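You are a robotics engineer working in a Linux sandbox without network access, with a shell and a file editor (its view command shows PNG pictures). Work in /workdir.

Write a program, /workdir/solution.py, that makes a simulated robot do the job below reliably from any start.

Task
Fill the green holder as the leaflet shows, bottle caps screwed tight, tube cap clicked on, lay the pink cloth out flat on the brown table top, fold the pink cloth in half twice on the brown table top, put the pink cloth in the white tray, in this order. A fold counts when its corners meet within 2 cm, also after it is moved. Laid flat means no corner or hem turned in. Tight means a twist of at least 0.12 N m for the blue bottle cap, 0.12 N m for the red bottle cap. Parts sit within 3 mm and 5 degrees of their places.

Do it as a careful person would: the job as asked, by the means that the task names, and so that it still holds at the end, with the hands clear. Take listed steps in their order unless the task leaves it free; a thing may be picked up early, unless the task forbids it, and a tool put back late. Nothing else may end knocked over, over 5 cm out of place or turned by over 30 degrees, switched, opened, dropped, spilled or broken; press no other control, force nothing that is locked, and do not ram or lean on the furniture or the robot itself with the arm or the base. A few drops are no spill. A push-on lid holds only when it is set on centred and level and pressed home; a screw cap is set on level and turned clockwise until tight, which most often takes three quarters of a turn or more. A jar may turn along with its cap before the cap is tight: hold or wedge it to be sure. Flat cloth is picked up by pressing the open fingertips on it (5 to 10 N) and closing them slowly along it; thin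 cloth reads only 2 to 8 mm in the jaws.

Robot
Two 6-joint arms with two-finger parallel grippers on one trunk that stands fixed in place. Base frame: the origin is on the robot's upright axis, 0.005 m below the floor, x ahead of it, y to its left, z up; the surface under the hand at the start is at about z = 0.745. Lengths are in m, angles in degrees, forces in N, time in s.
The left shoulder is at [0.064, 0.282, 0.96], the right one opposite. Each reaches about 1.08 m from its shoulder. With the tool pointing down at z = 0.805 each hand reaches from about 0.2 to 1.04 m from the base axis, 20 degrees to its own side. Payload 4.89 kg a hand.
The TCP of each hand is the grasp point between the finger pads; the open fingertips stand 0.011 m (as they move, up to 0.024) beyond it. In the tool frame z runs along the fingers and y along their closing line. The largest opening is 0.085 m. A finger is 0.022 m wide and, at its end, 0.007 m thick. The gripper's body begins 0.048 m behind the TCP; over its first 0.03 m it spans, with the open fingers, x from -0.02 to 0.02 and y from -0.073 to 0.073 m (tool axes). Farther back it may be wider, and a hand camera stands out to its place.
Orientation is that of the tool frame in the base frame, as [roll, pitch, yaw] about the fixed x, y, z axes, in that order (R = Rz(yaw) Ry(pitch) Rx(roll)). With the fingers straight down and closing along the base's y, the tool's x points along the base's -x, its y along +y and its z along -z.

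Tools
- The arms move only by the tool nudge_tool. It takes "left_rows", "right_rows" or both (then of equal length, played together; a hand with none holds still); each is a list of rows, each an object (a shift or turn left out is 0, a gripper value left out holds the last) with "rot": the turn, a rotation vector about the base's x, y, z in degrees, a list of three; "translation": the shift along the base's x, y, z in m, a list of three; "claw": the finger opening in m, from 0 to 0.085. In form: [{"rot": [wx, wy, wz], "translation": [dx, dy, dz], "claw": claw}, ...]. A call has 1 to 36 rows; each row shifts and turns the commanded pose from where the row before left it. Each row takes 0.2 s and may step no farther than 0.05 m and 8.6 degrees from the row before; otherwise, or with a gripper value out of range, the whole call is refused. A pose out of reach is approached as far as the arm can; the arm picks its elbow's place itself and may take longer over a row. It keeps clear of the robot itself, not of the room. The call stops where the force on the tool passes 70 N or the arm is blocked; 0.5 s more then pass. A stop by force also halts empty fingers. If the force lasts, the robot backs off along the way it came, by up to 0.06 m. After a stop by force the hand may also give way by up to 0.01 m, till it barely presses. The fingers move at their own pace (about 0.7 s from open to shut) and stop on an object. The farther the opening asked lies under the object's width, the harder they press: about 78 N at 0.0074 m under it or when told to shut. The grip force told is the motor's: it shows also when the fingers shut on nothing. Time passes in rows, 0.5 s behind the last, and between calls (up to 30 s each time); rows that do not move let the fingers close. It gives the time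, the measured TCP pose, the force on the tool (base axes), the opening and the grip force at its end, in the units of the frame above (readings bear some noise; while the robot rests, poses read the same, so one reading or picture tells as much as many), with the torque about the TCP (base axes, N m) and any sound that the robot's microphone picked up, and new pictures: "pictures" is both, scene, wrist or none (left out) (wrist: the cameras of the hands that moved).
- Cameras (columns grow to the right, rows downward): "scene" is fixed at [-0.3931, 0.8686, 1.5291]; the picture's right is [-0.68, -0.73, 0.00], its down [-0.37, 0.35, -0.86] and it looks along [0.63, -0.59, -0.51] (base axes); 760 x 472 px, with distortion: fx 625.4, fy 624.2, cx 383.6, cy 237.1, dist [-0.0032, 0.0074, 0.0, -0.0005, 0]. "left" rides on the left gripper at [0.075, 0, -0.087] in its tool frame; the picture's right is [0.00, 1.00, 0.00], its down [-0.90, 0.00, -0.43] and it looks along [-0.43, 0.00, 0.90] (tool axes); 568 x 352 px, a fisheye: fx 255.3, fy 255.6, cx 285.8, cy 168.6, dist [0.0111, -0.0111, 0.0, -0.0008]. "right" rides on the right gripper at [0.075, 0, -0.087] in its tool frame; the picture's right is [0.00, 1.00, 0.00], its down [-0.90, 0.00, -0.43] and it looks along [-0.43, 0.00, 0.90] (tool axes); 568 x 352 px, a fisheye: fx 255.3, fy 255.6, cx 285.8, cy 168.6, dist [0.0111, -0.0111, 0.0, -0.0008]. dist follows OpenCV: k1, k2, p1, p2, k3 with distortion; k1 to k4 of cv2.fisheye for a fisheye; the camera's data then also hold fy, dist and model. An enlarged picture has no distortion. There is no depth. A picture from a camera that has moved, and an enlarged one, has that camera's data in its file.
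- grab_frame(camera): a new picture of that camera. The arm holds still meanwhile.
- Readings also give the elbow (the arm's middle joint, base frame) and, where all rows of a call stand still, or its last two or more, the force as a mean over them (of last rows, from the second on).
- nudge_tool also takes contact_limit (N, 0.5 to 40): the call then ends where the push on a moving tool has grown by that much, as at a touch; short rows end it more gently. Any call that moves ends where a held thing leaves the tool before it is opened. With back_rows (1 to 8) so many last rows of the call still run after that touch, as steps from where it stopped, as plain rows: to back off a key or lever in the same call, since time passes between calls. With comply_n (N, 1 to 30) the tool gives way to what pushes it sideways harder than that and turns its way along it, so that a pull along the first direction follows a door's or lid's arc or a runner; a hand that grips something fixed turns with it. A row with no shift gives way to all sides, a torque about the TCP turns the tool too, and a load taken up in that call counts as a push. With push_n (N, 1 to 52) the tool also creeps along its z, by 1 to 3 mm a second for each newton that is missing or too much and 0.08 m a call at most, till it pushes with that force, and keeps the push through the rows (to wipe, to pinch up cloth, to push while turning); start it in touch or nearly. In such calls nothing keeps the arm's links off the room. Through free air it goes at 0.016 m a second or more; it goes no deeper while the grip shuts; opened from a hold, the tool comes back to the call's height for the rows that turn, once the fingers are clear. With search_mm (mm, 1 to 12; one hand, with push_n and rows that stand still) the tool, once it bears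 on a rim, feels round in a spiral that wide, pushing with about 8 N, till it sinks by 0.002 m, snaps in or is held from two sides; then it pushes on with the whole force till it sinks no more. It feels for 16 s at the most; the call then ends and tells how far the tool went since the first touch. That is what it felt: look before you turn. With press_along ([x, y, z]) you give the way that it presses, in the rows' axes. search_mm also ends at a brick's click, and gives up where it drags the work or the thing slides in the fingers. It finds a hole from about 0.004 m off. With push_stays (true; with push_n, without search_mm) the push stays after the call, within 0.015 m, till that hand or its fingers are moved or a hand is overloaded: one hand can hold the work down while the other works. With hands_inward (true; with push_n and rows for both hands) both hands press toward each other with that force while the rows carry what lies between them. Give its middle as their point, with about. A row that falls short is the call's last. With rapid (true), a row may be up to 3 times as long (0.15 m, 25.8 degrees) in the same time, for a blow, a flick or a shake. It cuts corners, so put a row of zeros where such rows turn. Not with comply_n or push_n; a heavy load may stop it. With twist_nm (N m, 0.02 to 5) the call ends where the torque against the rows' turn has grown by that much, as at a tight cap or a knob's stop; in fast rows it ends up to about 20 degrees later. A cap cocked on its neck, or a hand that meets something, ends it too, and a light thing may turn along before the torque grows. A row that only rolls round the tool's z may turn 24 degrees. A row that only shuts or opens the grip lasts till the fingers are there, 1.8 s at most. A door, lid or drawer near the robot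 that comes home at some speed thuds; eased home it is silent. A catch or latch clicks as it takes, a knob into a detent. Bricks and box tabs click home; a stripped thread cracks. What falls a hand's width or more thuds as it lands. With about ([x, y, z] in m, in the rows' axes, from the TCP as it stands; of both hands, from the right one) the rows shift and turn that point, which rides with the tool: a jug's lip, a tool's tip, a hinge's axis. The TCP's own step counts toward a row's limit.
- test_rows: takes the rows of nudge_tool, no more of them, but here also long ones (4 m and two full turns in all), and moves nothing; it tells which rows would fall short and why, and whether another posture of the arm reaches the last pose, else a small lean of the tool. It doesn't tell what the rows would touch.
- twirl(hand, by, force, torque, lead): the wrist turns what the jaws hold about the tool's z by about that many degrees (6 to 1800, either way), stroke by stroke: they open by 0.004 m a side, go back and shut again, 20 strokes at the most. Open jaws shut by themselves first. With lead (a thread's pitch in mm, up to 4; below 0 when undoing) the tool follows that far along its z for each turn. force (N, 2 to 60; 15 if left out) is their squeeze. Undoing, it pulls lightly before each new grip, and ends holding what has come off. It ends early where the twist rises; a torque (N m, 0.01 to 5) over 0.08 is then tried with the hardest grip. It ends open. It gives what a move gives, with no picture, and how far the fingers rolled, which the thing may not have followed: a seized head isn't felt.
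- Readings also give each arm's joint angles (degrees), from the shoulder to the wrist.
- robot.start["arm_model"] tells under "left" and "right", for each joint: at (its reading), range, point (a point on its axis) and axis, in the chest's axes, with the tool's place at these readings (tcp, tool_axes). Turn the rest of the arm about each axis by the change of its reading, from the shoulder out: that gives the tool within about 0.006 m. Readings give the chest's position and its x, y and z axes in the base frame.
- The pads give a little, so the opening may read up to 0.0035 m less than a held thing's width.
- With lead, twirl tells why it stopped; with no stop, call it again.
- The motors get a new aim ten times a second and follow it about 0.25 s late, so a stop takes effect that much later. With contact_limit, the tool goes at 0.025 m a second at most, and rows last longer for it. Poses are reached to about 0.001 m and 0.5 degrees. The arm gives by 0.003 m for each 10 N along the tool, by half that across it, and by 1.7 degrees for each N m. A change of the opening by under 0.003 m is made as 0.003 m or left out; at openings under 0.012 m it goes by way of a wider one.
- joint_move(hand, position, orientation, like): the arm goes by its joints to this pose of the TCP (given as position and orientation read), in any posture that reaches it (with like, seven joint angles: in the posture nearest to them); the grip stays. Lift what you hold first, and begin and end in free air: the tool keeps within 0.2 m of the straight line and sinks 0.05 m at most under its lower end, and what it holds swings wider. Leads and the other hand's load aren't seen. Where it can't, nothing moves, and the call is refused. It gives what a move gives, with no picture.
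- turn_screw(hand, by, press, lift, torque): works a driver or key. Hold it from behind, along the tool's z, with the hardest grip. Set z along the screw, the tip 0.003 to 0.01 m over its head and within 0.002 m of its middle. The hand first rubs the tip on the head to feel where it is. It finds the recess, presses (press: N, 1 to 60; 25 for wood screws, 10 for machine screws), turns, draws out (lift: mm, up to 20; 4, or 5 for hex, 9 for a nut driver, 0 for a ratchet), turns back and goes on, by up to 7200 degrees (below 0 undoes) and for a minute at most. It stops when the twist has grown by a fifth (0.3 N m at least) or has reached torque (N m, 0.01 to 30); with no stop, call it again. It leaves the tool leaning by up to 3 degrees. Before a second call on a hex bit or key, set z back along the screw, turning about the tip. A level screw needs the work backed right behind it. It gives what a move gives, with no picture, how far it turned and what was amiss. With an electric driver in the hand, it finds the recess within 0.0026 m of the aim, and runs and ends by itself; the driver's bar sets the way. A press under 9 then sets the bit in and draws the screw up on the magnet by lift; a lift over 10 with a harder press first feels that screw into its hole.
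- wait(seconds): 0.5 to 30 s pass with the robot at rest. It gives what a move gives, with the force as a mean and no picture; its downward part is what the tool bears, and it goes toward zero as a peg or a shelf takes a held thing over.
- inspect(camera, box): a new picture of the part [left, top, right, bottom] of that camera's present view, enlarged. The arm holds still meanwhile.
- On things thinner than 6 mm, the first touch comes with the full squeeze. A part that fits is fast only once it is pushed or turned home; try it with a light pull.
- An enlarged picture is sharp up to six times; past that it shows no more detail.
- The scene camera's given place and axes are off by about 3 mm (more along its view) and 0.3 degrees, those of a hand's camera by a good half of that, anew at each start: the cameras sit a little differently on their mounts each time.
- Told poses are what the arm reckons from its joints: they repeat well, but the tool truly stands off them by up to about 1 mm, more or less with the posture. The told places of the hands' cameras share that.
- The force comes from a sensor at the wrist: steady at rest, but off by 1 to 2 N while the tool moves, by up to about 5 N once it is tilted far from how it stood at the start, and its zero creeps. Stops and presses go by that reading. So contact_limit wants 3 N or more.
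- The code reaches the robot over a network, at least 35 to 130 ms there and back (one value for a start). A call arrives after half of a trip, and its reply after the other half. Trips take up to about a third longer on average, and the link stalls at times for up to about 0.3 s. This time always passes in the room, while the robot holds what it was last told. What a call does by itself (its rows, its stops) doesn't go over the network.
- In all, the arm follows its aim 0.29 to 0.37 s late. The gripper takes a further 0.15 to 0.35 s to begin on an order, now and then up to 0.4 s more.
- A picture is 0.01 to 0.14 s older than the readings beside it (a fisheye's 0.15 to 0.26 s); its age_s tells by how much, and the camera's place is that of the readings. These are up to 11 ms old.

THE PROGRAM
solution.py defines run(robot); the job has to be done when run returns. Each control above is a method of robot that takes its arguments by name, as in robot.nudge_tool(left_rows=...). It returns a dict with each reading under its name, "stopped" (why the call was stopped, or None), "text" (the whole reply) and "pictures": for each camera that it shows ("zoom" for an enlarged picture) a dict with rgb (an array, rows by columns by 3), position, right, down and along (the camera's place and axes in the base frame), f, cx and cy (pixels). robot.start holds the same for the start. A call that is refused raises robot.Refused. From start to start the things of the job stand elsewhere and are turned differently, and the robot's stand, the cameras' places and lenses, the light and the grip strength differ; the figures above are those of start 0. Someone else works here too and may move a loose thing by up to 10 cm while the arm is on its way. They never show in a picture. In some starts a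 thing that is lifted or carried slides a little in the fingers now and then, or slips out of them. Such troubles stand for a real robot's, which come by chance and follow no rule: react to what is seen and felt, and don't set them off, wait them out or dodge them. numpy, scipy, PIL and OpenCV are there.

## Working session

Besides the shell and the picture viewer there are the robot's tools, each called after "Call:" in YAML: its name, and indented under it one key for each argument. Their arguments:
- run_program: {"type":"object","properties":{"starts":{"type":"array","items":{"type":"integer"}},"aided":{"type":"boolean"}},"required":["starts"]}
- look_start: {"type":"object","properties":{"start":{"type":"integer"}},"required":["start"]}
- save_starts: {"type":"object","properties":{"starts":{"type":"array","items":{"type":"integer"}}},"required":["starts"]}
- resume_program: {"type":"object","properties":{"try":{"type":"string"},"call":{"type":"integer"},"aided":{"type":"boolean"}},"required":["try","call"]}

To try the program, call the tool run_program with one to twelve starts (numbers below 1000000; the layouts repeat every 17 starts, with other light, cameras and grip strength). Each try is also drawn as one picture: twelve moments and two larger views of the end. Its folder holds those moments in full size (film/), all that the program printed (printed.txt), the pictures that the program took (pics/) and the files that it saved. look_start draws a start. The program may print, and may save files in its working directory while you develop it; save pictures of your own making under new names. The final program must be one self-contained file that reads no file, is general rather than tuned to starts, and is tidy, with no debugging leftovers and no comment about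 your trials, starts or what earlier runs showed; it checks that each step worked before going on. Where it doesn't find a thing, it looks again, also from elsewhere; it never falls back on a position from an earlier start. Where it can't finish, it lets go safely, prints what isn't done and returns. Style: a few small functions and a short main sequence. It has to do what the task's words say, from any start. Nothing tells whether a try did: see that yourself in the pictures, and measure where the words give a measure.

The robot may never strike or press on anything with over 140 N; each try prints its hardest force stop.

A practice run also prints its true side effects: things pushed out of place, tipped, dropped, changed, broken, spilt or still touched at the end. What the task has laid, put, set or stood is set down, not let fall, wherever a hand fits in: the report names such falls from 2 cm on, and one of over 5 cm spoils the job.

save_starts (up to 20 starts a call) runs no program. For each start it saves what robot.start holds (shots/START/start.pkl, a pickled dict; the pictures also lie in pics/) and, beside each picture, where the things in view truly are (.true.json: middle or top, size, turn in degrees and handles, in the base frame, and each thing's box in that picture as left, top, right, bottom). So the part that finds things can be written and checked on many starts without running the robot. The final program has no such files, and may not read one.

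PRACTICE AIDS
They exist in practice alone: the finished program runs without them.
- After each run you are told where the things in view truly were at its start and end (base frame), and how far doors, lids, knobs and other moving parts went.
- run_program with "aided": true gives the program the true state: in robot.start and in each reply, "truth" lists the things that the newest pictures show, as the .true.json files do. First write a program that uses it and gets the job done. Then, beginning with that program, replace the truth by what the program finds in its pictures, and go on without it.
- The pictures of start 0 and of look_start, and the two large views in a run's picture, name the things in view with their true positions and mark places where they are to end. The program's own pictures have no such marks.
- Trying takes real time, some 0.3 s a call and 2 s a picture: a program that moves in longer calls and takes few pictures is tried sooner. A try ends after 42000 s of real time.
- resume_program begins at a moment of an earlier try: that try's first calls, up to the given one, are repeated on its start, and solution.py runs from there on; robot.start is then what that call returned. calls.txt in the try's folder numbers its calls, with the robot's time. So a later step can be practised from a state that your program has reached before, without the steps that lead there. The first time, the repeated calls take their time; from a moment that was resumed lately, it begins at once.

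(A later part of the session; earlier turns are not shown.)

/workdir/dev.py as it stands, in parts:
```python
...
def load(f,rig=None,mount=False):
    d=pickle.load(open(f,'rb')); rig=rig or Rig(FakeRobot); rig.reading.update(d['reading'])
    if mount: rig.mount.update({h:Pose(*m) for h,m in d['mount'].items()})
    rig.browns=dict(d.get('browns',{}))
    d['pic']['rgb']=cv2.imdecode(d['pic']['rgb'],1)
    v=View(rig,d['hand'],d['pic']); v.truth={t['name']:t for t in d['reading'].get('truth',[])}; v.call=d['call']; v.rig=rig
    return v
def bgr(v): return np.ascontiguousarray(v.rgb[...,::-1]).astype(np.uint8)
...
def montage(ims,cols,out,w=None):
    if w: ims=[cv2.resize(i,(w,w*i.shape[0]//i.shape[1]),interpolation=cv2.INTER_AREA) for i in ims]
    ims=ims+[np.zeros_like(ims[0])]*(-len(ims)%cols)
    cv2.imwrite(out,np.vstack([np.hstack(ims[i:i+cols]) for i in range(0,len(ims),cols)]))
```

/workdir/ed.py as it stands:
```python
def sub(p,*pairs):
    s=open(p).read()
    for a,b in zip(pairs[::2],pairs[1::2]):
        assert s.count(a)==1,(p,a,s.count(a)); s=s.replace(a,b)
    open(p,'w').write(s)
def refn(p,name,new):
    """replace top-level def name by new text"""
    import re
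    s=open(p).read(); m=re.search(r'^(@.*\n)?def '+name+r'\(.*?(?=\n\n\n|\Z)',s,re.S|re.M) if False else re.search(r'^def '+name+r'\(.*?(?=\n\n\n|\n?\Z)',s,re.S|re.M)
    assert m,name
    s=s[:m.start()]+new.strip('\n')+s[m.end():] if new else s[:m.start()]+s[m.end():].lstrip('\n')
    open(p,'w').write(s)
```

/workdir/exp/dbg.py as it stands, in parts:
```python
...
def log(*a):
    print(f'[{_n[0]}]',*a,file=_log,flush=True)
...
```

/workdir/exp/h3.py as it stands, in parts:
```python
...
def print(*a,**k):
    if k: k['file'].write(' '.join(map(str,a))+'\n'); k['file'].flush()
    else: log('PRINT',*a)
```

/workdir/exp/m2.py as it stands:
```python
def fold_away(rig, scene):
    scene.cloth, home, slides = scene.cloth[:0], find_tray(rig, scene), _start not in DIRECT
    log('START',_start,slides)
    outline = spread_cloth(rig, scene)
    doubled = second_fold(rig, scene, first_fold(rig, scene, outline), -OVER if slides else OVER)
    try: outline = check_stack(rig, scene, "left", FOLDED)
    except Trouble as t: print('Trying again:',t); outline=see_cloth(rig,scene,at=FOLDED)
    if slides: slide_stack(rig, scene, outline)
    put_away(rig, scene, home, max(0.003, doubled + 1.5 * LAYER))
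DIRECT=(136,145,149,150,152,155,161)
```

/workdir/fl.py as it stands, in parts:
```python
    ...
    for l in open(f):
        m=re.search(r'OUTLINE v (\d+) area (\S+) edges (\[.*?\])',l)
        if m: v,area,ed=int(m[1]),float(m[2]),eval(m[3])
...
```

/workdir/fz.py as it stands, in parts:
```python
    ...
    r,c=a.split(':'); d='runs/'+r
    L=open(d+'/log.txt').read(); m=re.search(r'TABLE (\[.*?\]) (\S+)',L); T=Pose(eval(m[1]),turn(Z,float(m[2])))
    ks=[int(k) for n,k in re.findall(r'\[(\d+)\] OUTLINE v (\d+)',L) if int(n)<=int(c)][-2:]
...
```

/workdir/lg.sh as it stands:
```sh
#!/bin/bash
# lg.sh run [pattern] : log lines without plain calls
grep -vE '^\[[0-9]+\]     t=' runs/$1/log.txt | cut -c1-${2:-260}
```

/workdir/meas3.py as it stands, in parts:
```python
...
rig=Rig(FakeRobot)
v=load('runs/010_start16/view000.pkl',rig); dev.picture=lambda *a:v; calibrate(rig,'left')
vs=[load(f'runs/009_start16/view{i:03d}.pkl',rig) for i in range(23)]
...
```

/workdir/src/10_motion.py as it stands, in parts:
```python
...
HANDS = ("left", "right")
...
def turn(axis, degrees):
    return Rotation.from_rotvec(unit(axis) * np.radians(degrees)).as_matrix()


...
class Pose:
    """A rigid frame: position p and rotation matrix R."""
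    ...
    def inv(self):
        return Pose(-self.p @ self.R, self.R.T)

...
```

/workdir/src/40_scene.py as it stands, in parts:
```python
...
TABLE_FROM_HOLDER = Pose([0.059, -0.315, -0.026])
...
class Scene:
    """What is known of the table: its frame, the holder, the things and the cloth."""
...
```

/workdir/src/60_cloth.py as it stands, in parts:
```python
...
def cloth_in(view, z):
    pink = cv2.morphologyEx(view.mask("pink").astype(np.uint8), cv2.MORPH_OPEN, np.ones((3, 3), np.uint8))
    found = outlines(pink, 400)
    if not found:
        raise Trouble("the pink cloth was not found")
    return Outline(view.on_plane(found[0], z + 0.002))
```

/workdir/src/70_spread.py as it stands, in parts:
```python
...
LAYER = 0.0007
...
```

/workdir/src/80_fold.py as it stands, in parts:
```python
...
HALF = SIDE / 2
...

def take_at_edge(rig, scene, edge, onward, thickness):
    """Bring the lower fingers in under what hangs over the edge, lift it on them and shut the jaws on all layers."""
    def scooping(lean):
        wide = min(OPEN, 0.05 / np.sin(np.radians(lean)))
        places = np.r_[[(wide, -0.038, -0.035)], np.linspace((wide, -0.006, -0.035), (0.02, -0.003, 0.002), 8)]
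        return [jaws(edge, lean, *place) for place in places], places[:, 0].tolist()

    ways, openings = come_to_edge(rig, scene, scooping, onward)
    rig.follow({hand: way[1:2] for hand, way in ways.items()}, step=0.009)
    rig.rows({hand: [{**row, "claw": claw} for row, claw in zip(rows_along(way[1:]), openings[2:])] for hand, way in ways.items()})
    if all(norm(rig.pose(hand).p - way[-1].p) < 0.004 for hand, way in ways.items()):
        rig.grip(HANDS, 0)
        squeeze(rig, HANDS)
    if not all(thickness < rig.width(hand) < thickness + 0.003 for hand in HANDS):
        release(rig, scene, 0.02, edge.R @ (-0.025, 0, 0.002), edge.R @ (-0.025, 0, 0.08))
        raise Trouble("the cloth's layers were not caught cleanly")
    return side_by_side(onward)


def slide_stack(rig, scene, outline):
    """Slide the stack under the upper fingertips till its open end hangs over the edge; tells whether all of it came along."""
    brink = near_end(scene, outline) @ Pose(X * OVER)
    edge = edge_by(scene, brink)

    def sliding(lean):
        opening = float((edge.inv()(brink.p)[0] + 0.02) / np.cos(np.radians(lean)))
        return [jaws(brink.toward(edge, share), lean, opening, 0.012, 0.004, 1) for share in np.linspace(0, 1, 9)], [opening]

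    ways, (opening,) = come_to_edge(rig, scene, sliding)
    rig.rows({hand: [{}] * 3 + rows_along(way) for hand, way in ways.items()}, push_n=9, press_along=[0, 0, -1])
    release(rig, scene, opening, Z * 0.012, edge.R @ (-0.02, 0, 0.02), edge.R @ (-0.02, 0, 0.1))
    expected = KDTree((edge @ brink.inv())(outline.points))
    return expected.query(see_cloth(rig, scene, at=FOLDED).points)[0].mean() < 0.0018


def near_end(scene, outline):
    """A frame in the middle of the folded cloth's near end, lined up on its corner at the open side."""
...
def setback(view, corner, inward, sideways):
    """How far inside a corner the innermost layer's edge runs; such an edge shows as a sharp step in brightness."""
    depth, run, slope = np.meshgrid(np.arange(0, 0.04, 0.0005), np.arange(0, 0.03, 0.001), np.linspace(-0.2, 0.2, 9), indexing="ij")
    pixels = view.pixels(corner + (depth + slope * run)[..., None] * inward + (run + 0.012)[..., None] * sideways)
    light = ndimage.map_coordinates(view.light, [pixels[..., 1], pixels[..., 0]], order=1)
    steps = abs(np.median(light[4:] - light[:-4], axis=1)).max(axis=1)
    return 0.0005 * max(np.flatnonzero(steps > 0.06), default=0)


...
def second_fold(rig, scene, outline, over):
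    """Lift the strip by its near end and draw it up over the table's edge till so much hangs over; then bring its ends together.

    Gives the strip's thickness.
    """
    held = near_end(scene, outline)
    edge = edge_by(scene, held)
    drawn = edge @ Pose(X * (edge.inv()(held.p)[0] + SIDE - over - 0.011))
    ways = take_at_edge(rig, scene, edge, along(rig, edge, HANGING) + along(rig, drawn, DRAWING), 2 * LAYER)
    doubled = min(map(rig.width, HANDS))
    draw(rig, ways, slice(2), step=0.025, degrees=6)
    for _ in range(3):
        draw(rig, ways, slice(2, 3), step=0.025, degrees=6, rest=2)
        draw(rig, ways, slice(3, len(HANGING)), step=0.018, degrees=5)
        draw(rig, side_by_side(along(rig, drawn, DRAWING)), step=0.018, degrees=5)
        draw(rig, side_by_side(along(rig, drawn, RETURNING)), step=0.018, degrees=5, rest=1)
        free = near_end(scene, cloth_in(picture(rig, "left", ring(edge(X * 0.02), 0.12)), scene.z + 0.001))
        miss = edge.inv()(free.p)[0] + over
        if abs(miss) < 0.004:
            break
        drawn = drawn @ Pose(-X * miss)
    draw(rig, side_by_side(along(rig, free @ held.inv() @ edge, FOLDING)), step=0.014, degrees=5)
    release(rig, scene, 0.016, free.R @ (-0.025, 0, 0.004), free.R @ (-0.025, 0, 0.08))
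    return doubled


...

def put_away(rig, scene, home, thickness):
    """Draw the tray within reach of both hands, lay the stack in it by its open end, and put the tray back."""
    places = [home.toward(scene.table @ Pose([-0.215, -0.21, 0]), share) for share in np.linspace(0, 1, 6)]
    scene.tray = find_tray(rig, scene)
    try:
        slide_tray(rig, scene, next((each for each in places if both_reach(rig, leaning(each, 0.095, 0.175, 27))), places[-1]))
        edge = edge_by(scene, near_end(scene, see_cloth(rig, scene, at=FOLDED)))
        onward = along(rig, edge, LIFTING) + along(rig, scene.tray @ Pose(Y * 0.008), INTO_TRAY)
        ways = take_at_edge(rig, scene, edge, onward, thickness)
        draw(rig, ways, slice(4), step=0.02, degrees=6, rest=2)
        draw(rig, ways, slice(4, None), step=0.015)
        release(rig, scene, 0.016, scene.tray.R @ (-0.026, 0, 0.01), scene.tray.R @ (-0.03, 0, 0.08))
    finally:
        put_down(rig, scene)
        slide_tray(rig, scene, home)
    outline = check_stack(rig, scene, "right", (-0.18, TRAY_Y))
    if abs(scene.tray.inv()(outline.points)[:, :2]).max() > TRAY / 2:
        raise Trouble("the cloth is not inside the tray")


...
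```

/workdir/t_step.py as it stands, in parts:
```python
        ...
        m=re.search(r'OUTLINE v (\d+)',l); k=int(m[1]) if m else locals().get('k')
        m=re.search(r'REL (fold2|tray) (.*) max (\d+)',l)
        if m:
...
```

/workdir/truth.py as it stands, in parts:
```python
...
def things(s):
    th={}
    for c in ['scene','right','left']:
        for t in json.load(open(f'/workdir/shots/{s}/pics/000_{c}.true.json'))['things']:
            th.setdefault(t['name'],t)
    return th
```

```bash
cd /workdir && cat > t_set.py <<'EOF'
from dev import *
import re
def sb(view, corner, inward, sideways, lo, hi, n=9, thr=0.06, q=50):
    depth, run, slope = np.meshgrid(np.arange(0, 0.04, 0.0005), np.arange(lo, hi, 0.001), np.linspace(-0.2, 0.2, n), indexing="ij")
    pixels = view.pixels(corner + (depth + slope * (run-lo))[..., None] * inward + run[..., None] * sideways)
    light = ndimage.map_coordinates(view.light, [pixels[..., 1], pixels[..., 0]], order=1)
    steps = abs(np.median(light[4:] - light[:-4], axis=1)).max(axis=1)
    return 0.5 * max(np.flatnonzero(steps > thr), default=0)
for f in sorted(glob.glob('runs/*/log.txt')):
    L=open(f).read()
    if 'SETBACK' not in L: continue
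    d=f[:-8]; m=re.search(r'TABLE (\[.*?\]) (\S+)',L)
    T=Pose(eval(m[1]),turn(Z,float(m[2]))) if m else Pose([0.77226, -0.08081, 0.73586],turn(Z,-2.86)); sc=Scene(T@TABLE_FROM_HOLDER.inv())
    n=0
    for l in L.split('\n'):
        m=re.search(r'OUTLINE v (\d+)',l)
        if m: k=int(m[1])
        m=re.search(r'REL (fold2|tray) (.*) max (\d+)',l)
        if m: tag,c,mx=m[1],np.array(eval(m[2])),m[3]
        if 'SETBACK' in l:
            n+=1
            if n%2==0: continue
            v0,v=(load(f'{d}/view{j:03d}.pkl',mount=True) for j in (k,k+1)); o=cloth_in(v0,sc.z); near=near_end(sc,o); local=near.inv()(o.points)
            aside=np.ptp(local[local[:, 0] < 0.03, 1]) - HALF
            r=[[sb(v,near([0,s*HALF/2,0.006]),near.R[:,0],-s*near.R[:,1],*a) for s in (1,-1)] for a in ((0.012,0.042),(0.007,0.022),(0.008,0.07,17))]
            print(d[5:].replace('_start','/'),k+1,tag,'xyz',np.ptp(c,axis=0),mx,'aside',round(aside*1000),str(r).replace('np.float64','').replace('(','').replace(')',''))
EOF
python3 t_set.py
```

```text
089/10 6 fold2 xyz [ 3  9 10] 12 aside 6 [[6.0, 5.5], [5.0, 6.5], [5.5, 6.0]]
089/10 12 tray xyz [4 9 5] 9 aside 4 [[0.0, 1.5], [0.0, 2.0], [2.0, 4.0]]
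090/136 43 fold2 xyz [7 7 7] 9 aside 7 [[6.0, 7.0], [5.0, 8.0], [7.0, 7.5]]
090/136 49 tray xyz [62 85  3] 104 aside 2 [[2.5, 3.5], [2.5, 1.5], [4.5, 2.0]]
090/137 62 fold2 xyz [6 7 6] 9 aside 2 [[4.0, 8.0], [7.0, 9.0], [7.0, 8.0]]
090/137 68 tray xyz [6 9 9] 14 aside 2 [[1.5, 6.5], [7.0, 7.5], [5.0, 6.0]]
090/139 46 fold2 xyz [11 10  9] 14 aside 1 [[10.0, 5.0], [9.5, 5.0], [5.5, 5.0]]
090/139 52 tray xyz [ 9 12 18] 18 aside -2 [[5.5, 4.0], [5.0, 3.0], [6.5, 6.5]]
090/140 41 fold2 xyz [ 3  5 13] 14 aside 5 [[5.5, 8.0], [3.5, 6.5], [6.0, 7.5]]
090/140 47 tray xyz [ 2  7 12] 13 aside 3 [[3.0, 8.0], [2.5, 6.5], [3.5, 7.0]]
090/142 52 fold2 xyz [13  8 10] 14 aside 3 [[5.5, 6.0], [5.0, 7.5], [5.5, 7.5]]
090/142 58 tray xyz [12 10  6] 13 aside 0 [[5.5, 9.0], [6.0, 9.0], [7.0, 8.0]]
090/144 42 fold2 xyz [ 7  2 10] 12 aside 2 [[8.0, 8.0], [9.0, 8.5], [11.0, 8.5]]
090/144 48 tray xyz [ 6  2 10] 10 aside 2 [[6.0, 6.0], [7.5, 7.0], [7.5, 5.5]]
090/148 42 fold2 xyz [2 5 7] 9 aside 5 [[4.0, 6.5], [4.0, 4.0], [5.0, 7.0]]
090/148 48 tray xyz [2 5 6] 8 aside 2 [[2.5, 2.0], [3.0, 1.5], [2.5, 3.0]]
090/149 42 fold2 xyz [14  8 11] 16 aside 3 [[3.5, 6.0], [2.0, 6.5], [3.0, 7.0]]
090/149 66 fold2 xyz [10  7  7] 12 aside 3 [[11.0, 8.0], [9.5, 19.5], [8.5, 7.0]]
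090/149 74 tray xyz [ 80 100   8] 129 aside 0 [[2.0, 2.5], [16.5, 5.0], [1.0, 4.0]]
090/151 43 fold2 xyz [10  5  8] 12 aside 2 [[5.0, 5.5], [4.5, 3.0], [6.0, 5.0]]
090/151 49 tray xyz [7 5 8] 11 aside 1 [[7.5, 5.0], [7.0, 3.5], [7.5, 6.0]]
094/10 8 fold2 xyz [ 3  8 34] 34 aside 4 [[5.5, 3.0], [5.0, 3.0], [8.5, 4.0]]
095/10 7 fold2 xyz [ 8  4 10] 13 aside 4 [[5.0, 7.0], [3.5, 7.5], [4.0, 8.0]]
095/10 13 tray xyz [10  5  7] 12 aside 3 [[10.0, 8.5], [2.0, 9.0], [10.5, 10.0]]
096/136 40 fold2 xyz [ 5 11 11] 14 aside 8 [[4.5, 8.0], [5.0, 9.5], [7.0, 8.5]]
096/136 58 fold2 xyz [14  3  9] 15 aside 2 [[7.5, 7.0], [7.0, 6.0], [7.5, 7.5]]
096/145 43 fold2 xyz [ 6 12  5] 14 aside 12 [[6.5, 11.0], [5.0, 9.5], [7.5, 10.0]]
096/145 68 fold2 xyz [123 144  35] 186 aside 19 [[8.5, 3.5], [4.0, 3.0], [13.0, 4.0]]
096/149 48 fold2 xyz [8 7 5] 12 aside 3 [[11.0, 5.5], [11.0, 5.5], [12.5, 5.5]]
096/149 62 fold2 xyz [ 3  3 13] 13 aside 0 [[6.0, 8.0], [6.0, 2.5], [7.5, 5.0]]
096/150 46 fold2 xyz [6 8 8] 10 aside 3 [[6.0, 7.0], [4.0, 5.5], [8.0, 7.0]]
096/150 59 fold2 xyz [11 11 12] 20 aside 7 [[0.0, 4.5], [0.0, 4.0], [0.5, 8.0]]
096/152 40 fold2 xyz [ 9 13  7] 17 aside 9 [[1.5, 7.0], [2.5, 32.5], [4.5, 8.0]]
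096/152 54 fold2 xyz [12  7 20] 22 aside 7 [[0.5, 4.5], [2.0, 7.5], [7.0, 4.0]]
096/152 60 tray xyz [17  9 20] 28 aside 5 [[1.5, 10.0], [1.0, 11.0], [0.0, 9.5]]
096/153 50 fold2 xyz [10  6  1] 9 aside 6 [[6.0, 11.0], [6.0, 10.5], [6.5, 10.5]]
096/154 64 fold2 xyz [28 17 16] 32 aside 12 [[15.5, 17.5], [16.5, 18.5], [14.0, 20.0]]
096/154 77 fold2 xyz [3 7 4] 9 aside 2 [[6.0, 5.5], [4.0, 5.5], [6.5, 6.0]]
096/154 84 tray xyz [6 4 4] 8 aside 1 [[1.5, 3.0], [0.0, 2.0], [0.5, 3.5]]
096/155 40 fold2 xyz [7 7 7] 11 aside 6 [[4.5, 30.5], [3.0, 5.0], [6.5, 6.5]]
096/155 54 fold2 xyz [19 38 10] 42 aside 12 [[9.0, 18.0], [10.0, 14.5], [9.5, 5.5]]
096/156 39 fold2 xyz [ 4  5 13] 14 aside 3 [[5.5, 7.5], [3.0, 5.5], [8.5, 7.0]]
096/157 48 fold2 xyz [ 2 12  8] 14 aside 2 [[2.5, 3.5], [2.5, 2.0], [4.0, 4.0]]
096/157 55 tray xyz [ 6 14  6] 15 aside 2 [[1.5, 2.0], [0.5, 1.5], [0.0, 5.0]]
096/159 44 fold2 xyz [3 8 8] 10 aside 2 [[5.0, 6.0], [4.0, 4.5], [6.5, 5.0]]
096/159 51 tray xyz [20  8  3] 21 aside 0 [[0.0, 2.5], [3.0, 4.0], [4.5, 0.0]]
103/136 40 fold2 xyz [8 7 7] 10 aside 2 [[6.5, 3.5], [4.5, 4.0], [8.5, 3.5]]
103/136 46 tray xyz [6 4 5] 8 aside -1 [[2.0, 2.5], [1.5, 2.0], [4.5, 2.5]]
103/145 43 fold2 xyz [ 6  6 11] 12 aside 3 [[6.0, 6.5], [3.0, 4.0], [7.0, 8.5]]
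103/145 49 tray xyz [4 7 7] 9 aside 6 [[2.5, 2.0], [2.5, 2.0], [3.0, 4.5]]
103/149 61 fold2 xyz [ 4  7 13] 13 aside 4 [[6.5, 27.0], [3.5, 14.0], [11.0, 3.5]]
103/149 68 tray xyz [ 3  7 14] 13 aside 2 [[1.5, 6.0], [1.5, 6.5], [2.5, 5.5]]
103/150 56 fold2 xyz [ 4  5 17] 16 aside 2 [[2.5, 27.5], [0.5, 3.5], [6.0, 4.0]]
103/150 63 tray xyz [ 2  5 12] 12 aside 3 [[4.5, 8.0], [3.5, 7.5], [6.0, 7.0]]
103/152 50 fold2 xyz [10  6  3] 11 aside 1 [[1.5, 2.0], [0.5, 2.5], [0.5, 4.5]]
103/152 56 tray xyz [10  5  6] 12 aside -1 [[7.0, 8.0], [7.0, 8.5], [7.5, 9.5]]
103/153 43 fold2 xyz [ 4  4 11] 11 aside 2 [[7.0, 6.0], [4.5, 6.0], [7.0, 6.0]]
103/153 50 tray xyz [3 4 7] 7 aside 0 [[3.5, 5.5], [2.0, 5.5], [5.0, 4.5]]
103/155 43 fold2 xyz [2 5 5] 6 aside 5 [[3.5, 3.5], [2.0, 3.0], [6.5, 4.5]]
103/155 49 tray xyz [2 5 6] 8 aside 6 [[3.0, 1.0], [3.0, 1.5], [2.5, 0.0]]
103/156 53 fold2 xyz [10  6 16] 17 aside 6 [[2.0, 4.5], [33.0, 4.0], [7.5, 5.5]]
103/161 41 fold2 xyz [2 4 7] 8 aside 3 [[2.5, 29.5], [35.0, 3.5], [2.0, 5.0]]
103/161 48 tray xyz [4 4 6] 8 aside 3 [[1.5, 14.0], [1.0, 3.5], [1.0, 4.5]]
103/162 55 fold2 xyz [10 10  9] 15 aside 6 [[4.5, 6.5], [3.0, 5.0], [7.5, 7.0]]
103/163 44 fold2 xyz [9 9 3] 11 aside 1 [[4.0, 14.5], [2.5, 15.0], [4.0, 6.0]]
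103/163 51 tray xyz [10  8  2] 10 aside 0 [[3.0, 3.5], [1.0, 3.0], [3.5, 7.5]]
```

```bash
cd /workdir && python3 sl.py '096_start*' 0.010 2>&1 | tail -2; cp m.png m1.png; python3 sl.py '103_start*' 0.016 2>&1 | tail -2; grep -h -E "SPINE|REL slid" runs/096_start*/log.txt runs/103_start*/log.txt | cut -c1-120
```

```text
[268] REL slid [[12, 3, -4], [2, 5, 0], [-7, -5, 1], [-8, -4, 3]] max 22 [-0.3597  0.0884]
[273] SPINE True [90.6 88.7]
[445] REL slid [[-12, -2, -1], [26, 3, -1], [2, -2, -1], [-17, 1, 2]] max 42 [-0.3419  0.0942]
[450] SPINE False [88.2 82.4]
[305] REL slid [[21, 8, 1], [8, 1, 1], [0, -5, 0], [-29, -4, -3]] max 52 [-0.3357  0.1014]
[310] SPINE False [87.8 81. ]
[359] REL slid [[25, -1, -1], [-10, 2, 0], [-16, 2, 2], [0, -3, -1]] max 41 [-0.3383  0.1072]
[364] SPINE False [88.5 82.1]
[290] REL slid [[24, 4, -2], [-3, -4, -2], [-3, -1, -1], [-17, 2, 4]] max 41 [-0.3441  0.0896]
[295] SPINE False [88.5 81.9]
[265] REL slid [[21, 6, 1], [12, 0, 1], [-24, -3, -2], [-8, -3, 1]] max 46 [-0.339   0.0877]
[270] SPINE False [88.2 80.7]
[412] REL slid [[-4, -4, 0], [2, 6, -1], [4, 0, 0], [-1, -2, 1]] max 12 [-0.3611  0.0979]
[417] SPINE True [92.  90.2]
[533] REL slid [[-1, 4, -4], [-1, 1, 0], [1, -1, 2], [2, -4, 2]] max 10 [-0.362   0.1022]
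[538] SPINE True [90.2 90.7]
[256] REL slid [[-2, 1, -3], [0, 2, -2], [2, -1, 1], [0, -3, 4]] max 7 [-0.362  0.09 ]
[261] SPINE True [89.2 89.7]
[369] REL slid [[1, 4, -2], [-2, 7, -1], [0, -2, 0], [0, -8, 2]] max 16 [-0.3606  0.0944]
[374] SPINE True [90.4 89.6]
[299] REL slid [[-1, 2, -3], [-2, -5, -2], [1, -1, 2], [2, 3, 4]] max 11 [-0.3618  0.0952]
[304] SPINE True [90.4 89.6]
[323] REL slid [[1, 3, -2], [-1, -3, -1], [1, 0, -1], [-1, 1, 3]] max 6 [-0.3616  0.1023]
[328] SPINE True [1.8]
[438] REL slid [[0, 1, -3], [-6, -5, -2], [5, 3, -2], [1, 0, 6]] max 14 [-0.3517  0.0898]
[443] SPINE False [3.4]
[416] REL slid [[4, 6, -3], [-6, -2, -2], [5, -4, -1], [-4, -1, 6]] max 15 [-0.3567  0.0852]
[421] SPINE True [0.8]
[338] REL slid [[6, 3, -4], [-1, -7, -2], [0, 3, 2], [-5, 1, 4]] max 14 [-0.3599  0.0899]
[343] SPINE True [1.]
```

```bash
cd /workdir && python3 -c "
import cv2,numpy as np
a,b=cv2.imread('m1.png'),cv2.imread('m.png'); a[-b.shape[0]:,-b.shape[1]:]=b; cv2.imwrite('m.png',a)"
```

```text
(no output)
```

View /workdir/m.png

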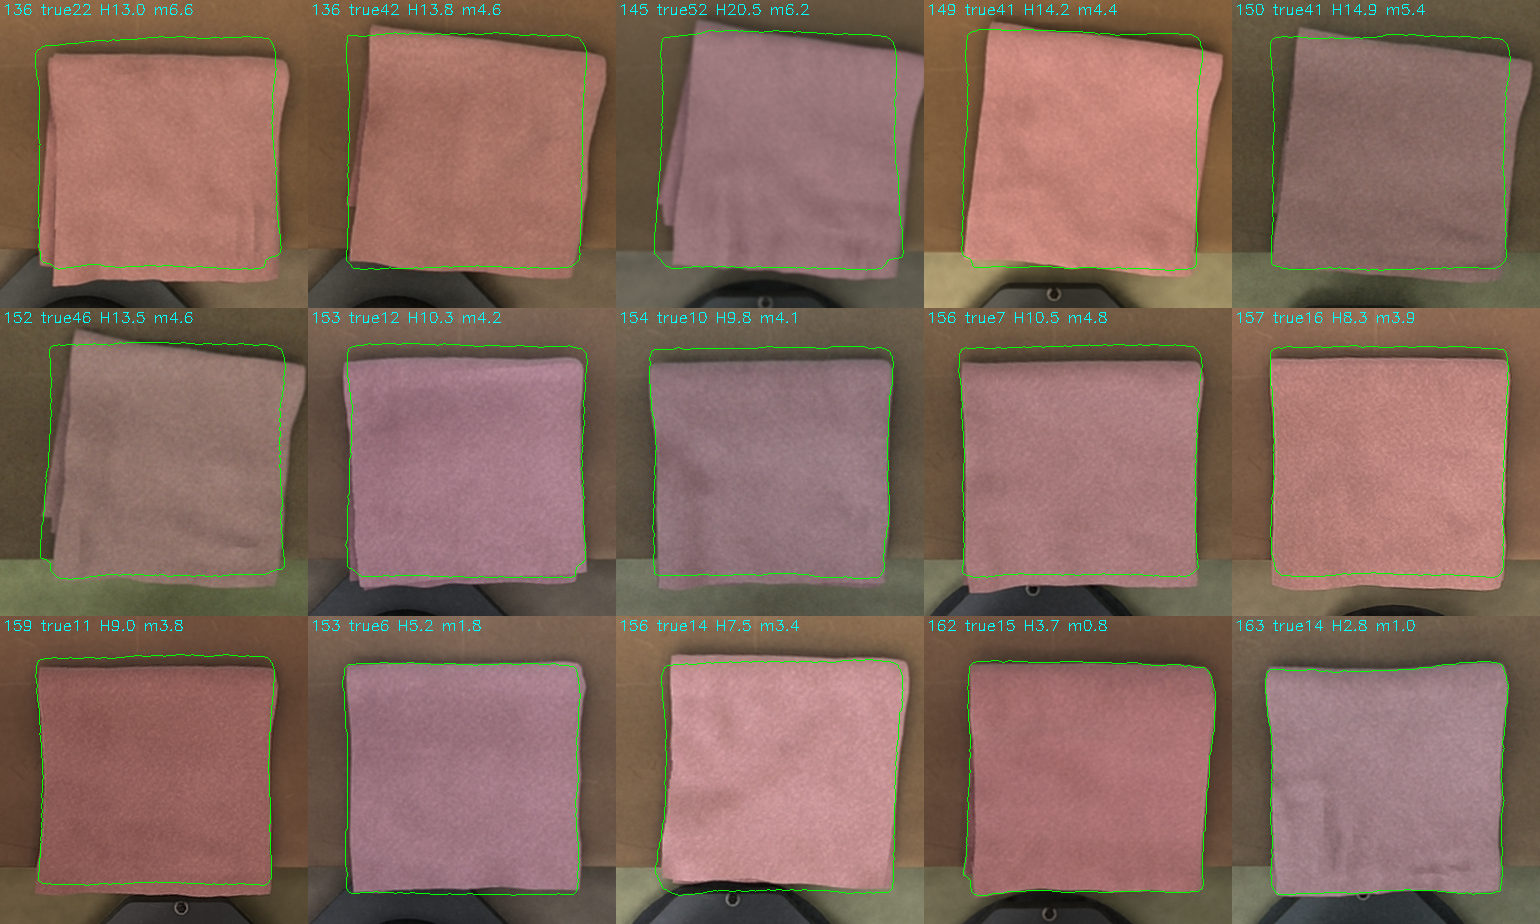

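```bash
cd /workdir && python3 - <<'EOF'
from ed import *
sub('src/80_fold.py','''np.arange(0, 0.03, 0.001), np.linspace(-0.2, 0.2, 9), indexing="ij")''','''np.arange(0, 0.062, 0.001), np.linspace(-0.2, 0.2, 17), indexing="ij")''',
'(run + 0.012)[..., None] * sideways','(run + 0.008)[..., None] * sideways',
'.mean() < 0.0018','.mean() < 0.0025',
'''then bring its ends together.

    Gives the strip's thickness.
    """''','''then bring its ends together."""''',
'''    doubled = min(map(rig.width, HANDS))
''','','''    return doubled
''','',
'def put_away(rig, scene, home, thickness):','def put_away(rig, scene, home):','edge, onward, thickness)\n        draw','edge, onward, 0.003)\n        draw',
'doubled = second_fold(','second_fold(','put_away(rig, scene, home, max(0.003, doubled + 1.5 * LAYER))','put_away(rig, scene, home)')
EOF
sed -i 's/doubled = second_fold/second_fold/; s/, max(0.003, doubled + 1.5 \* LAYER))/)/' exp/m2.py
./lg.sh 103_start160 200 | head -40; ls runs/103_start160/film; cat show.py
```

```text
[2]   FIT holder v 0 0.73 d [-2.4 -0.  -6.2]
[2]   FIT holder v 0 0.45 d [-2.5  0.4 -5.7]
[2]   FIT holder v 0 0.05 d [1.3 0.8 4.7]
[2]   FIT holder v 0 0.00 d [0. 0. 0.]
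[6] CAL left True [-0.0013  0.0001  0.0004]
[8]   FIT holder v 3 0.83 d [ 0.4 -1.1 -0.3]
[10] TOP -0.1
[11]   FIT holder v 3 0.83 d [0.1 0.  0. ]
[11] TABLE [0.82452, -0.0836, 0.73736] 0.7 mount [-0.00129, 0.00015, 0.00051]
[11] >> fill_holder
[13]   SCENE v 4 blower:0.89 tube:0.99 brush:0.87L blue c:0.97 red ca:1.00 tube c:1.00
[15]   SCENE v 5 cleane:0.98 block:0.99 blower:0.71 tube:0.79 brush:0.70L blue c:0.78 red ca:0.80 tube c:1.00
[17]   SCENE v 6 cleane:0.78 block:0.99 blower:0.57 tube:0.00 brush:0.81L blue c:0.62 red ca:0.80 tube c:0.79
[19]   SCENE v 7 cleane:0.63 anti-s:0.70L block:0.79 blower:0.87 tube:1.00 brush:0.87L blue c:0.99 red ca:1.00 tube c:0.00
[21]   SCENE v 8 cleane:1.00 anti-s:0.93 block:0.64 blower:0.70 tube:0.80 brush:0.70L blue c:0.79 red ca:0.80 tube c:0.00
[21] PLAN cleaner bottle [803.2, 5.9, 737.4] z[0.0, 0.0, 1.0] yaw20.6 w0.024 o0.042 take [803.2, 5.9, 798.7] z[0.0, 0.0, -1.0] yaw-159.4 0.0373 put [760.4, 328.6, 802.7] z[0.0, 0.0, -1.0] yaw-89.3 0.0
[23]   FIT cleaner bottle v 9 1.00 d [0.5 0.2 0. ] [ 0.   0.  -0.2]
[27] PRINT Trying again: the hand was stopped on its way: stopped in row 13 (left hand): the held thing left the tool; the commanded pose is now the measured one
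[30]   SCENE v 10 cleane:0.00 anti-s:0.74 block:0.51 blower:0.56 tube:0.89 brush:0.56L blue c:0.63 red ca:0.64 tube c:0.00
[32]   SCENE v 11 anti-s:0.60 block:0.41 blower:0.91 tube:0.99 brush:0.87L blue c:0.98 red ca:1.00 tube c:1.00
[34]   SCENE v 12 anti-s:0.93 block:0.99 blower:0.73 tube:0.79 brush:0.70L blue c:0.78 red ca:0.80 tube c:0.99
[36]   SCENE v 13 anti-s:0.75 block:0.99 blower:0.58 tube:0.00 brush:0.81L blue c:0.62 red ca:0.85 tube c:0.79
[38]   SCENE v 14 block:0.79 blower:0.86 tube:0.99 brush:0.87L blue c:0.99 red ca:1.00 tube c:0.66L
[40]   SCENE v 15 block:0.63 blower:0.90 tube:0.79 brush:0.70L blue c:0.99 red ca:1.00 tube c:0.53L
[42]   SCENE v 16 block:0.51 blower:0.88 tube:0.96 brush:0.56L blue c:0.79 red ca:1.00 tube c:0.42L
[44]   SCENE v 17 anti-s:0.78 block:0.40 blower:0.71 tube:0.97 brush:0.45L blue c:0.64 red ca:0.80 tube c:1.00
[46]   SCENE v 18 anti-s:0.62 block:0.32 blower:0.57 tube:0.78 brush:0.36L blue c:0.51 red ca:0.64 tube c:0.80
[46] >> seek
[50] ASKEW cleaner bottle v 19 [0.7234 0.3094 0.7574] None 0.0
[50] TRUE  cleaner bottle ([0.862, 0.318, 0.749], 81.0, 90, [0.737, 0.761]) mine None
[54] ASKEW cleaner bottle v 21 [0.7258 0.1535 0.7574] None 0.0
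[54] TRUE  cleaner bottle ([0.862, 0.318, 0.749], 81.0, 90, [0.737, 0.761]) mine None
[58] ASKEW cleaner bottle v 23 [0.7243 0.2191 0.7574] None 0.0
[58] TRUE  cleaner bottle ([0.862, 0.318, 0.749], 81.0, 90, [0.737, 0.761]) mine None
[58] >> uncover
[63] PINCH [('left', 0.0035, 86.7, 1.3, 84, 0)]
[65] PRINT Trying again: the cleaner bottle was not found
[68]   SCENE v 25 anti-s:0.50 block:0.26 blower:0.91 tube:0.99 brush:0.87L blue c:0.98 red ca:1.00 tube c:1.00
[70]   SCENE v 26 anti-s:0.95 block:0.99 blower:0.73 tube:0.79 brush:0.70L blue c:0.78 red ca:0.80 tube c:1.00
[72]   SCENE v 27 anti-s:0.76 block:0.99 blower:0.58 tube:0.00 brush:0.82L blue c:0.63 red ca:0.86 tube c:0.78
00_0s.png
01_32s.png
02_66s.png
03_94s.png
04_125s.png
05_160s.png
06_220s.png
07_282s.png
08_361s.png
09_448s.png
10_588s.png
11_678s.png
from dev import *
run=sys.argv[1]; ids=list(map(int,sys.argv[2].split(','))); cols=int(sys.argv[3]) if len(sys.argv)>3 else 4; w=int(sys.argv[4]) if len(sys.argv)>4 else 400
ims=[]
for k in ids:
    im=cv2.resize(bgr(load(f'runs/{run}/view{k:03d}.pkl')),(w,w),interpolation=cv2.INTER_AREA); cv2.putText(im,str(k),(5,20),0,.6,(0,255,255),2); ims.append(im)
montage(ims,cols,'m.png')
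```

```bash
cd /workdir && python3 show.py 103_start160 11,16,17 3 480; python3 -c "
import cv2,numpy as np
a=cv2.imread('m.png'); b=cv2.imread('runs/103_start160/film/03_94s.png'); c=cv2.imread('runs/103_start160/film/00_0s.png'); print(b.shape)
f=lambda i:cv2.resize(i,(720,720*i.shape[0]//i.shape[1]))
cv2.imwrite('m.png',np.vstack([a,np.hstack([f(c),f(b)])]))"; grep -E "^\[2[5-7]\]" runs/103_start160/log.txt | cut -c1-330; grep -h -c "left the tool" runs/0{47,63,83,90,96}*/log.txt runs/103*/log.txt | tr '\n' ' '
```

```text
(400, 640, 3)
[25]     t=45.2 w=56 nudge {'contact_limit': 5} l:[0.8037, 0.0067, 0.7979] [-179.8, 0.0, -159.7] F[-0.5, 0.7, 0.7] T[-0.09, -0.07, 0.0] w0.0425 g0.4 
[26]     t=47.0 w=57 nudge  l:[0.8037, 0.0067, 0.7979] [-179.8, 0.0, -159.7] F[0.0, 0.3, 0.9] T[-0.01, -0.01, 0.0] w0.024 g46.0 
[27]     t=50.1 w=60 nudge  l:[0.7599, 0.3291, 0.8353] [180.0, 0.2, -89.2] F[0.3, 0.0, -0.2] T[0.01, 0.04, 0.0] w0.0175 g0.5 ['stopped in row 13 (left hand): the held thing left the tool; the commanded pose is now the measured one']
[27] PRINT Trying again: the hand was stopped on its way: stopped in row 13 (left hand): the held thing left the tool; the commanded pose is now the measured one
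0 0 0 0 0 0 3 0 1 0 3 1 2 0 0 0 1 0 0 0 1 1 3 1 3 0 1 1 5 0 3 0 0 0 1 0 1 1 1 0 0 2 2 0 0 0 0 0 0 0 0 1 2 0 2 1 
```

View /workdir/m.png

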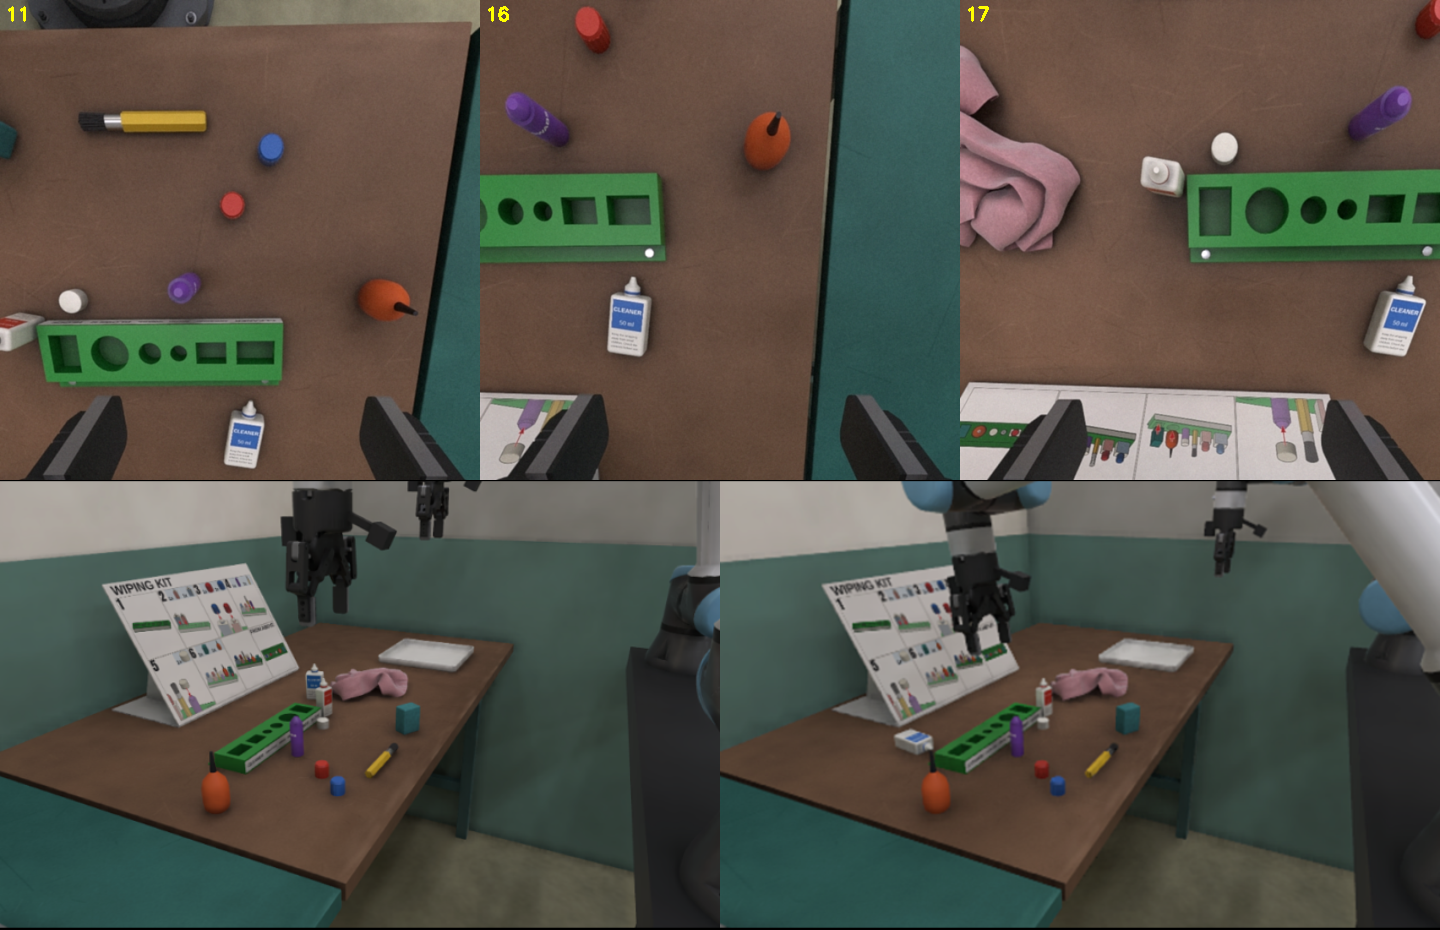

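```bash
cd /workdir && cat truth.py; python3 - <<'EOF'
from truth import *
import numpy as np
t=things(0); print(list(t))
EOF
cat > t_leaf.py <<'EOF'
from dev import *
import re
seen=set()
ims=[]
for f in sorted(glob.glob('runs/*/log.txt'))[::-1]:
    L=open(f).read(); m=re.search(r'TABLE (\[.*?\]) (\S+) mount',L); s=int(f.split('start')[1].split('/')[0])
    if not m or s%17 in seen: continue
    seen.add(s%17); T=Pose(eval(m[1]),turn(Z,float(m[2])))
    v=load(f[:-7]+'view000.pkl')
    xs,ys=np.meshgrid(np.arange(0.25,-0.15,-0.002),np.arange(0.62,-0.2,-0.002),indexing='ij')
    px=v.pixels(T(np.dstack([xs,ys,0*xs]))).astype(np.float32); im=cv2.remap(bgr(v),px[...,0],px[...,1],cv2.INTER_LINEAR)
    for x in (0.02,0.1): im[int((0.25-x)/0.002),::4]=(0,255,255)
    cv2.putText(im,f'{s%17} x{T.p[0]:.2f}',(2,14),0,.5,(255,255,0),1); ims.append(im)
montage(ims,4,'m.png')
EOF
python3 t_leaf.py
```

```text
import json
def things(s):
    th={}
    for c in ['scene','right','left']:
        for t in json.load(open(f'/workdir/shots/{s}/pics/000_{c}.true.json'))['things']:
            th.setdefault(t['name'],t)
    return th
['cleaner dropper bottle', 'anti-static dropper bottle', 'yellow dusting brush', 'purple swab tube', 'orange dust blower', 'teal polishing block', 'blue bottle cap', 'red bottle cap', 'white tube cap', 'pink cloth', 'brown table top', 'tray', 'white tray', 'wiping kit leaflet']
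```

View /workdir/m.png

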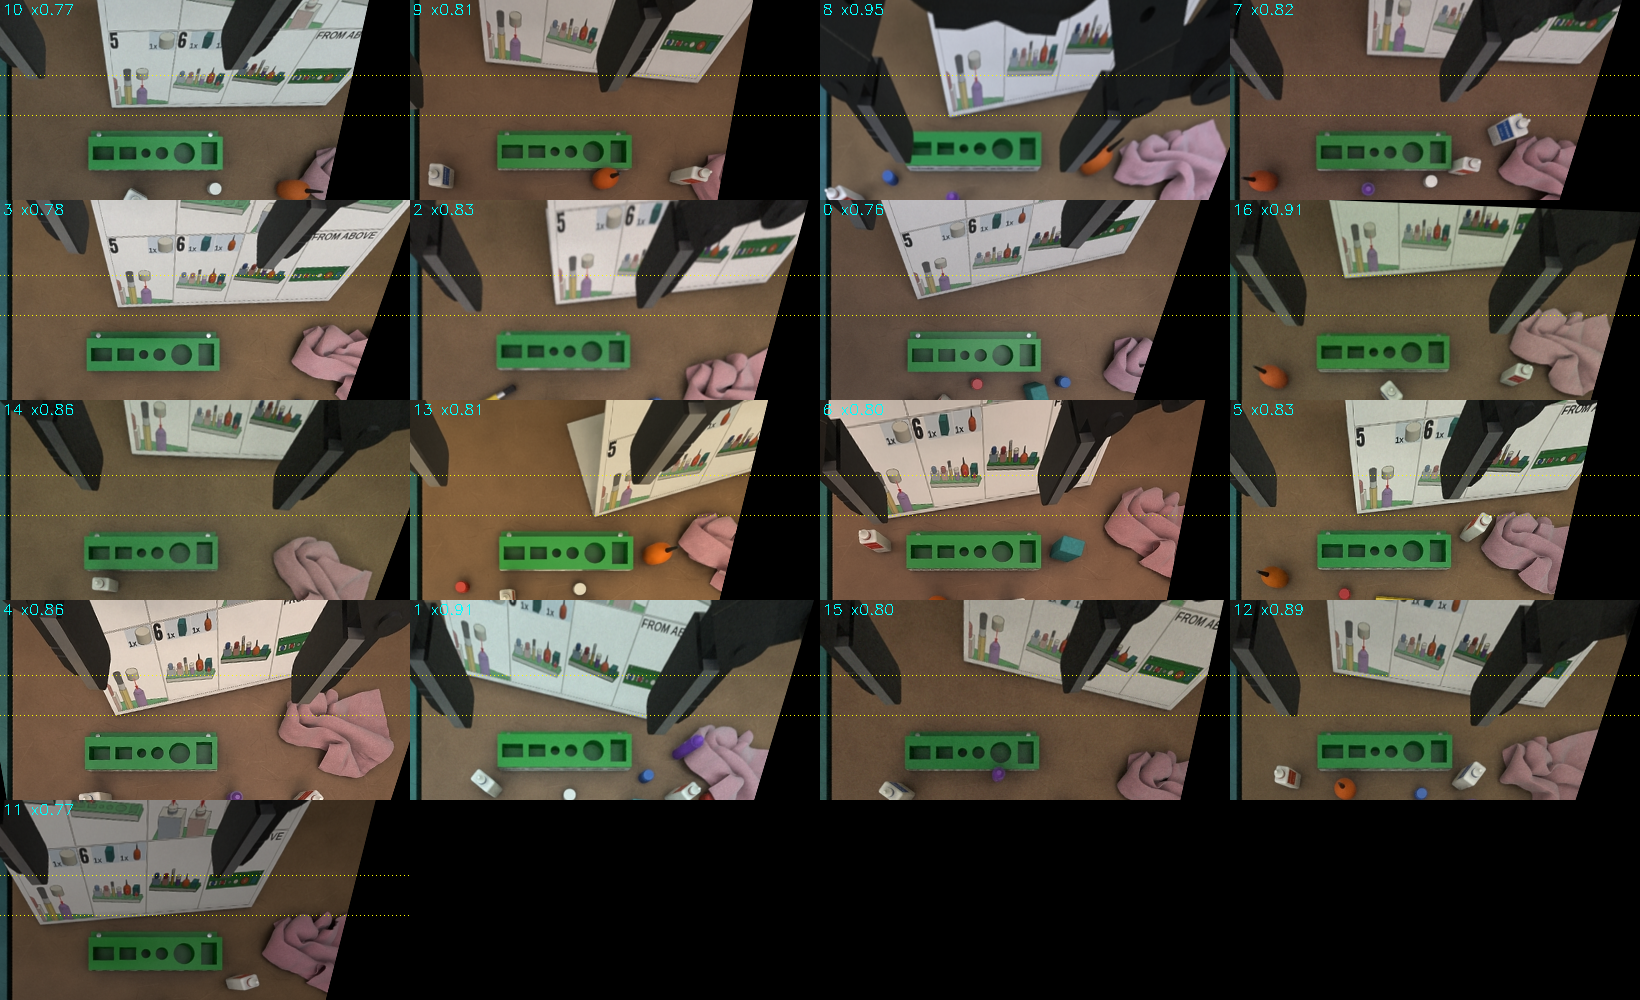

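```bash
cd /workdir && python3 - <<'EOF'
from truth import *
import numpy as np
for s in range(17):
    t=things(s); l=t.get('wiping kit leaflet'); b=t['brown table top']; w=t['white tray']
    if s==0: print(l,b)
    a=np.radians(w['yaw']+90); R=np.array([[np.cos(a),-np.sin(a)],[np.sin(a),np.cos(a)]]); c=np.array(w['centre'][:2])+R@[0.15,0.33]
    k='centre' if 'centre' in l else 'top'
    print(s,((np.array(l[k][:2])-c)@R).round(3),round(l[k][2]-w['foot_top_z'][0],3),l.get('size'),l.get('yaw') and round(l['yaw']-w['yaw']))
EOF
```

```text
{'name': 'wiping kit leaflet', 'centre': [0.933, 0.184, 0.878], 'size': [0.42, 0.193, 0.265], 'yaw': -72.0, 'tilt': 0, 'foot_top_z': [0.745, 1.01], 'box': [131, 110, 306, 264]} {'name': 'brown table top', 'top': [0.764, -0.073, 0.745], 'size': [1.18, 0.68], 'yaw': -85.0}
0 [0.19  0.242] 0.133 [0.42, 0.193, 0.265] 13Traceback (most recent call last):
  File "<stdin>", line 7, in <module>
TypeError: argument of type 'NoneType' is not iterable
```

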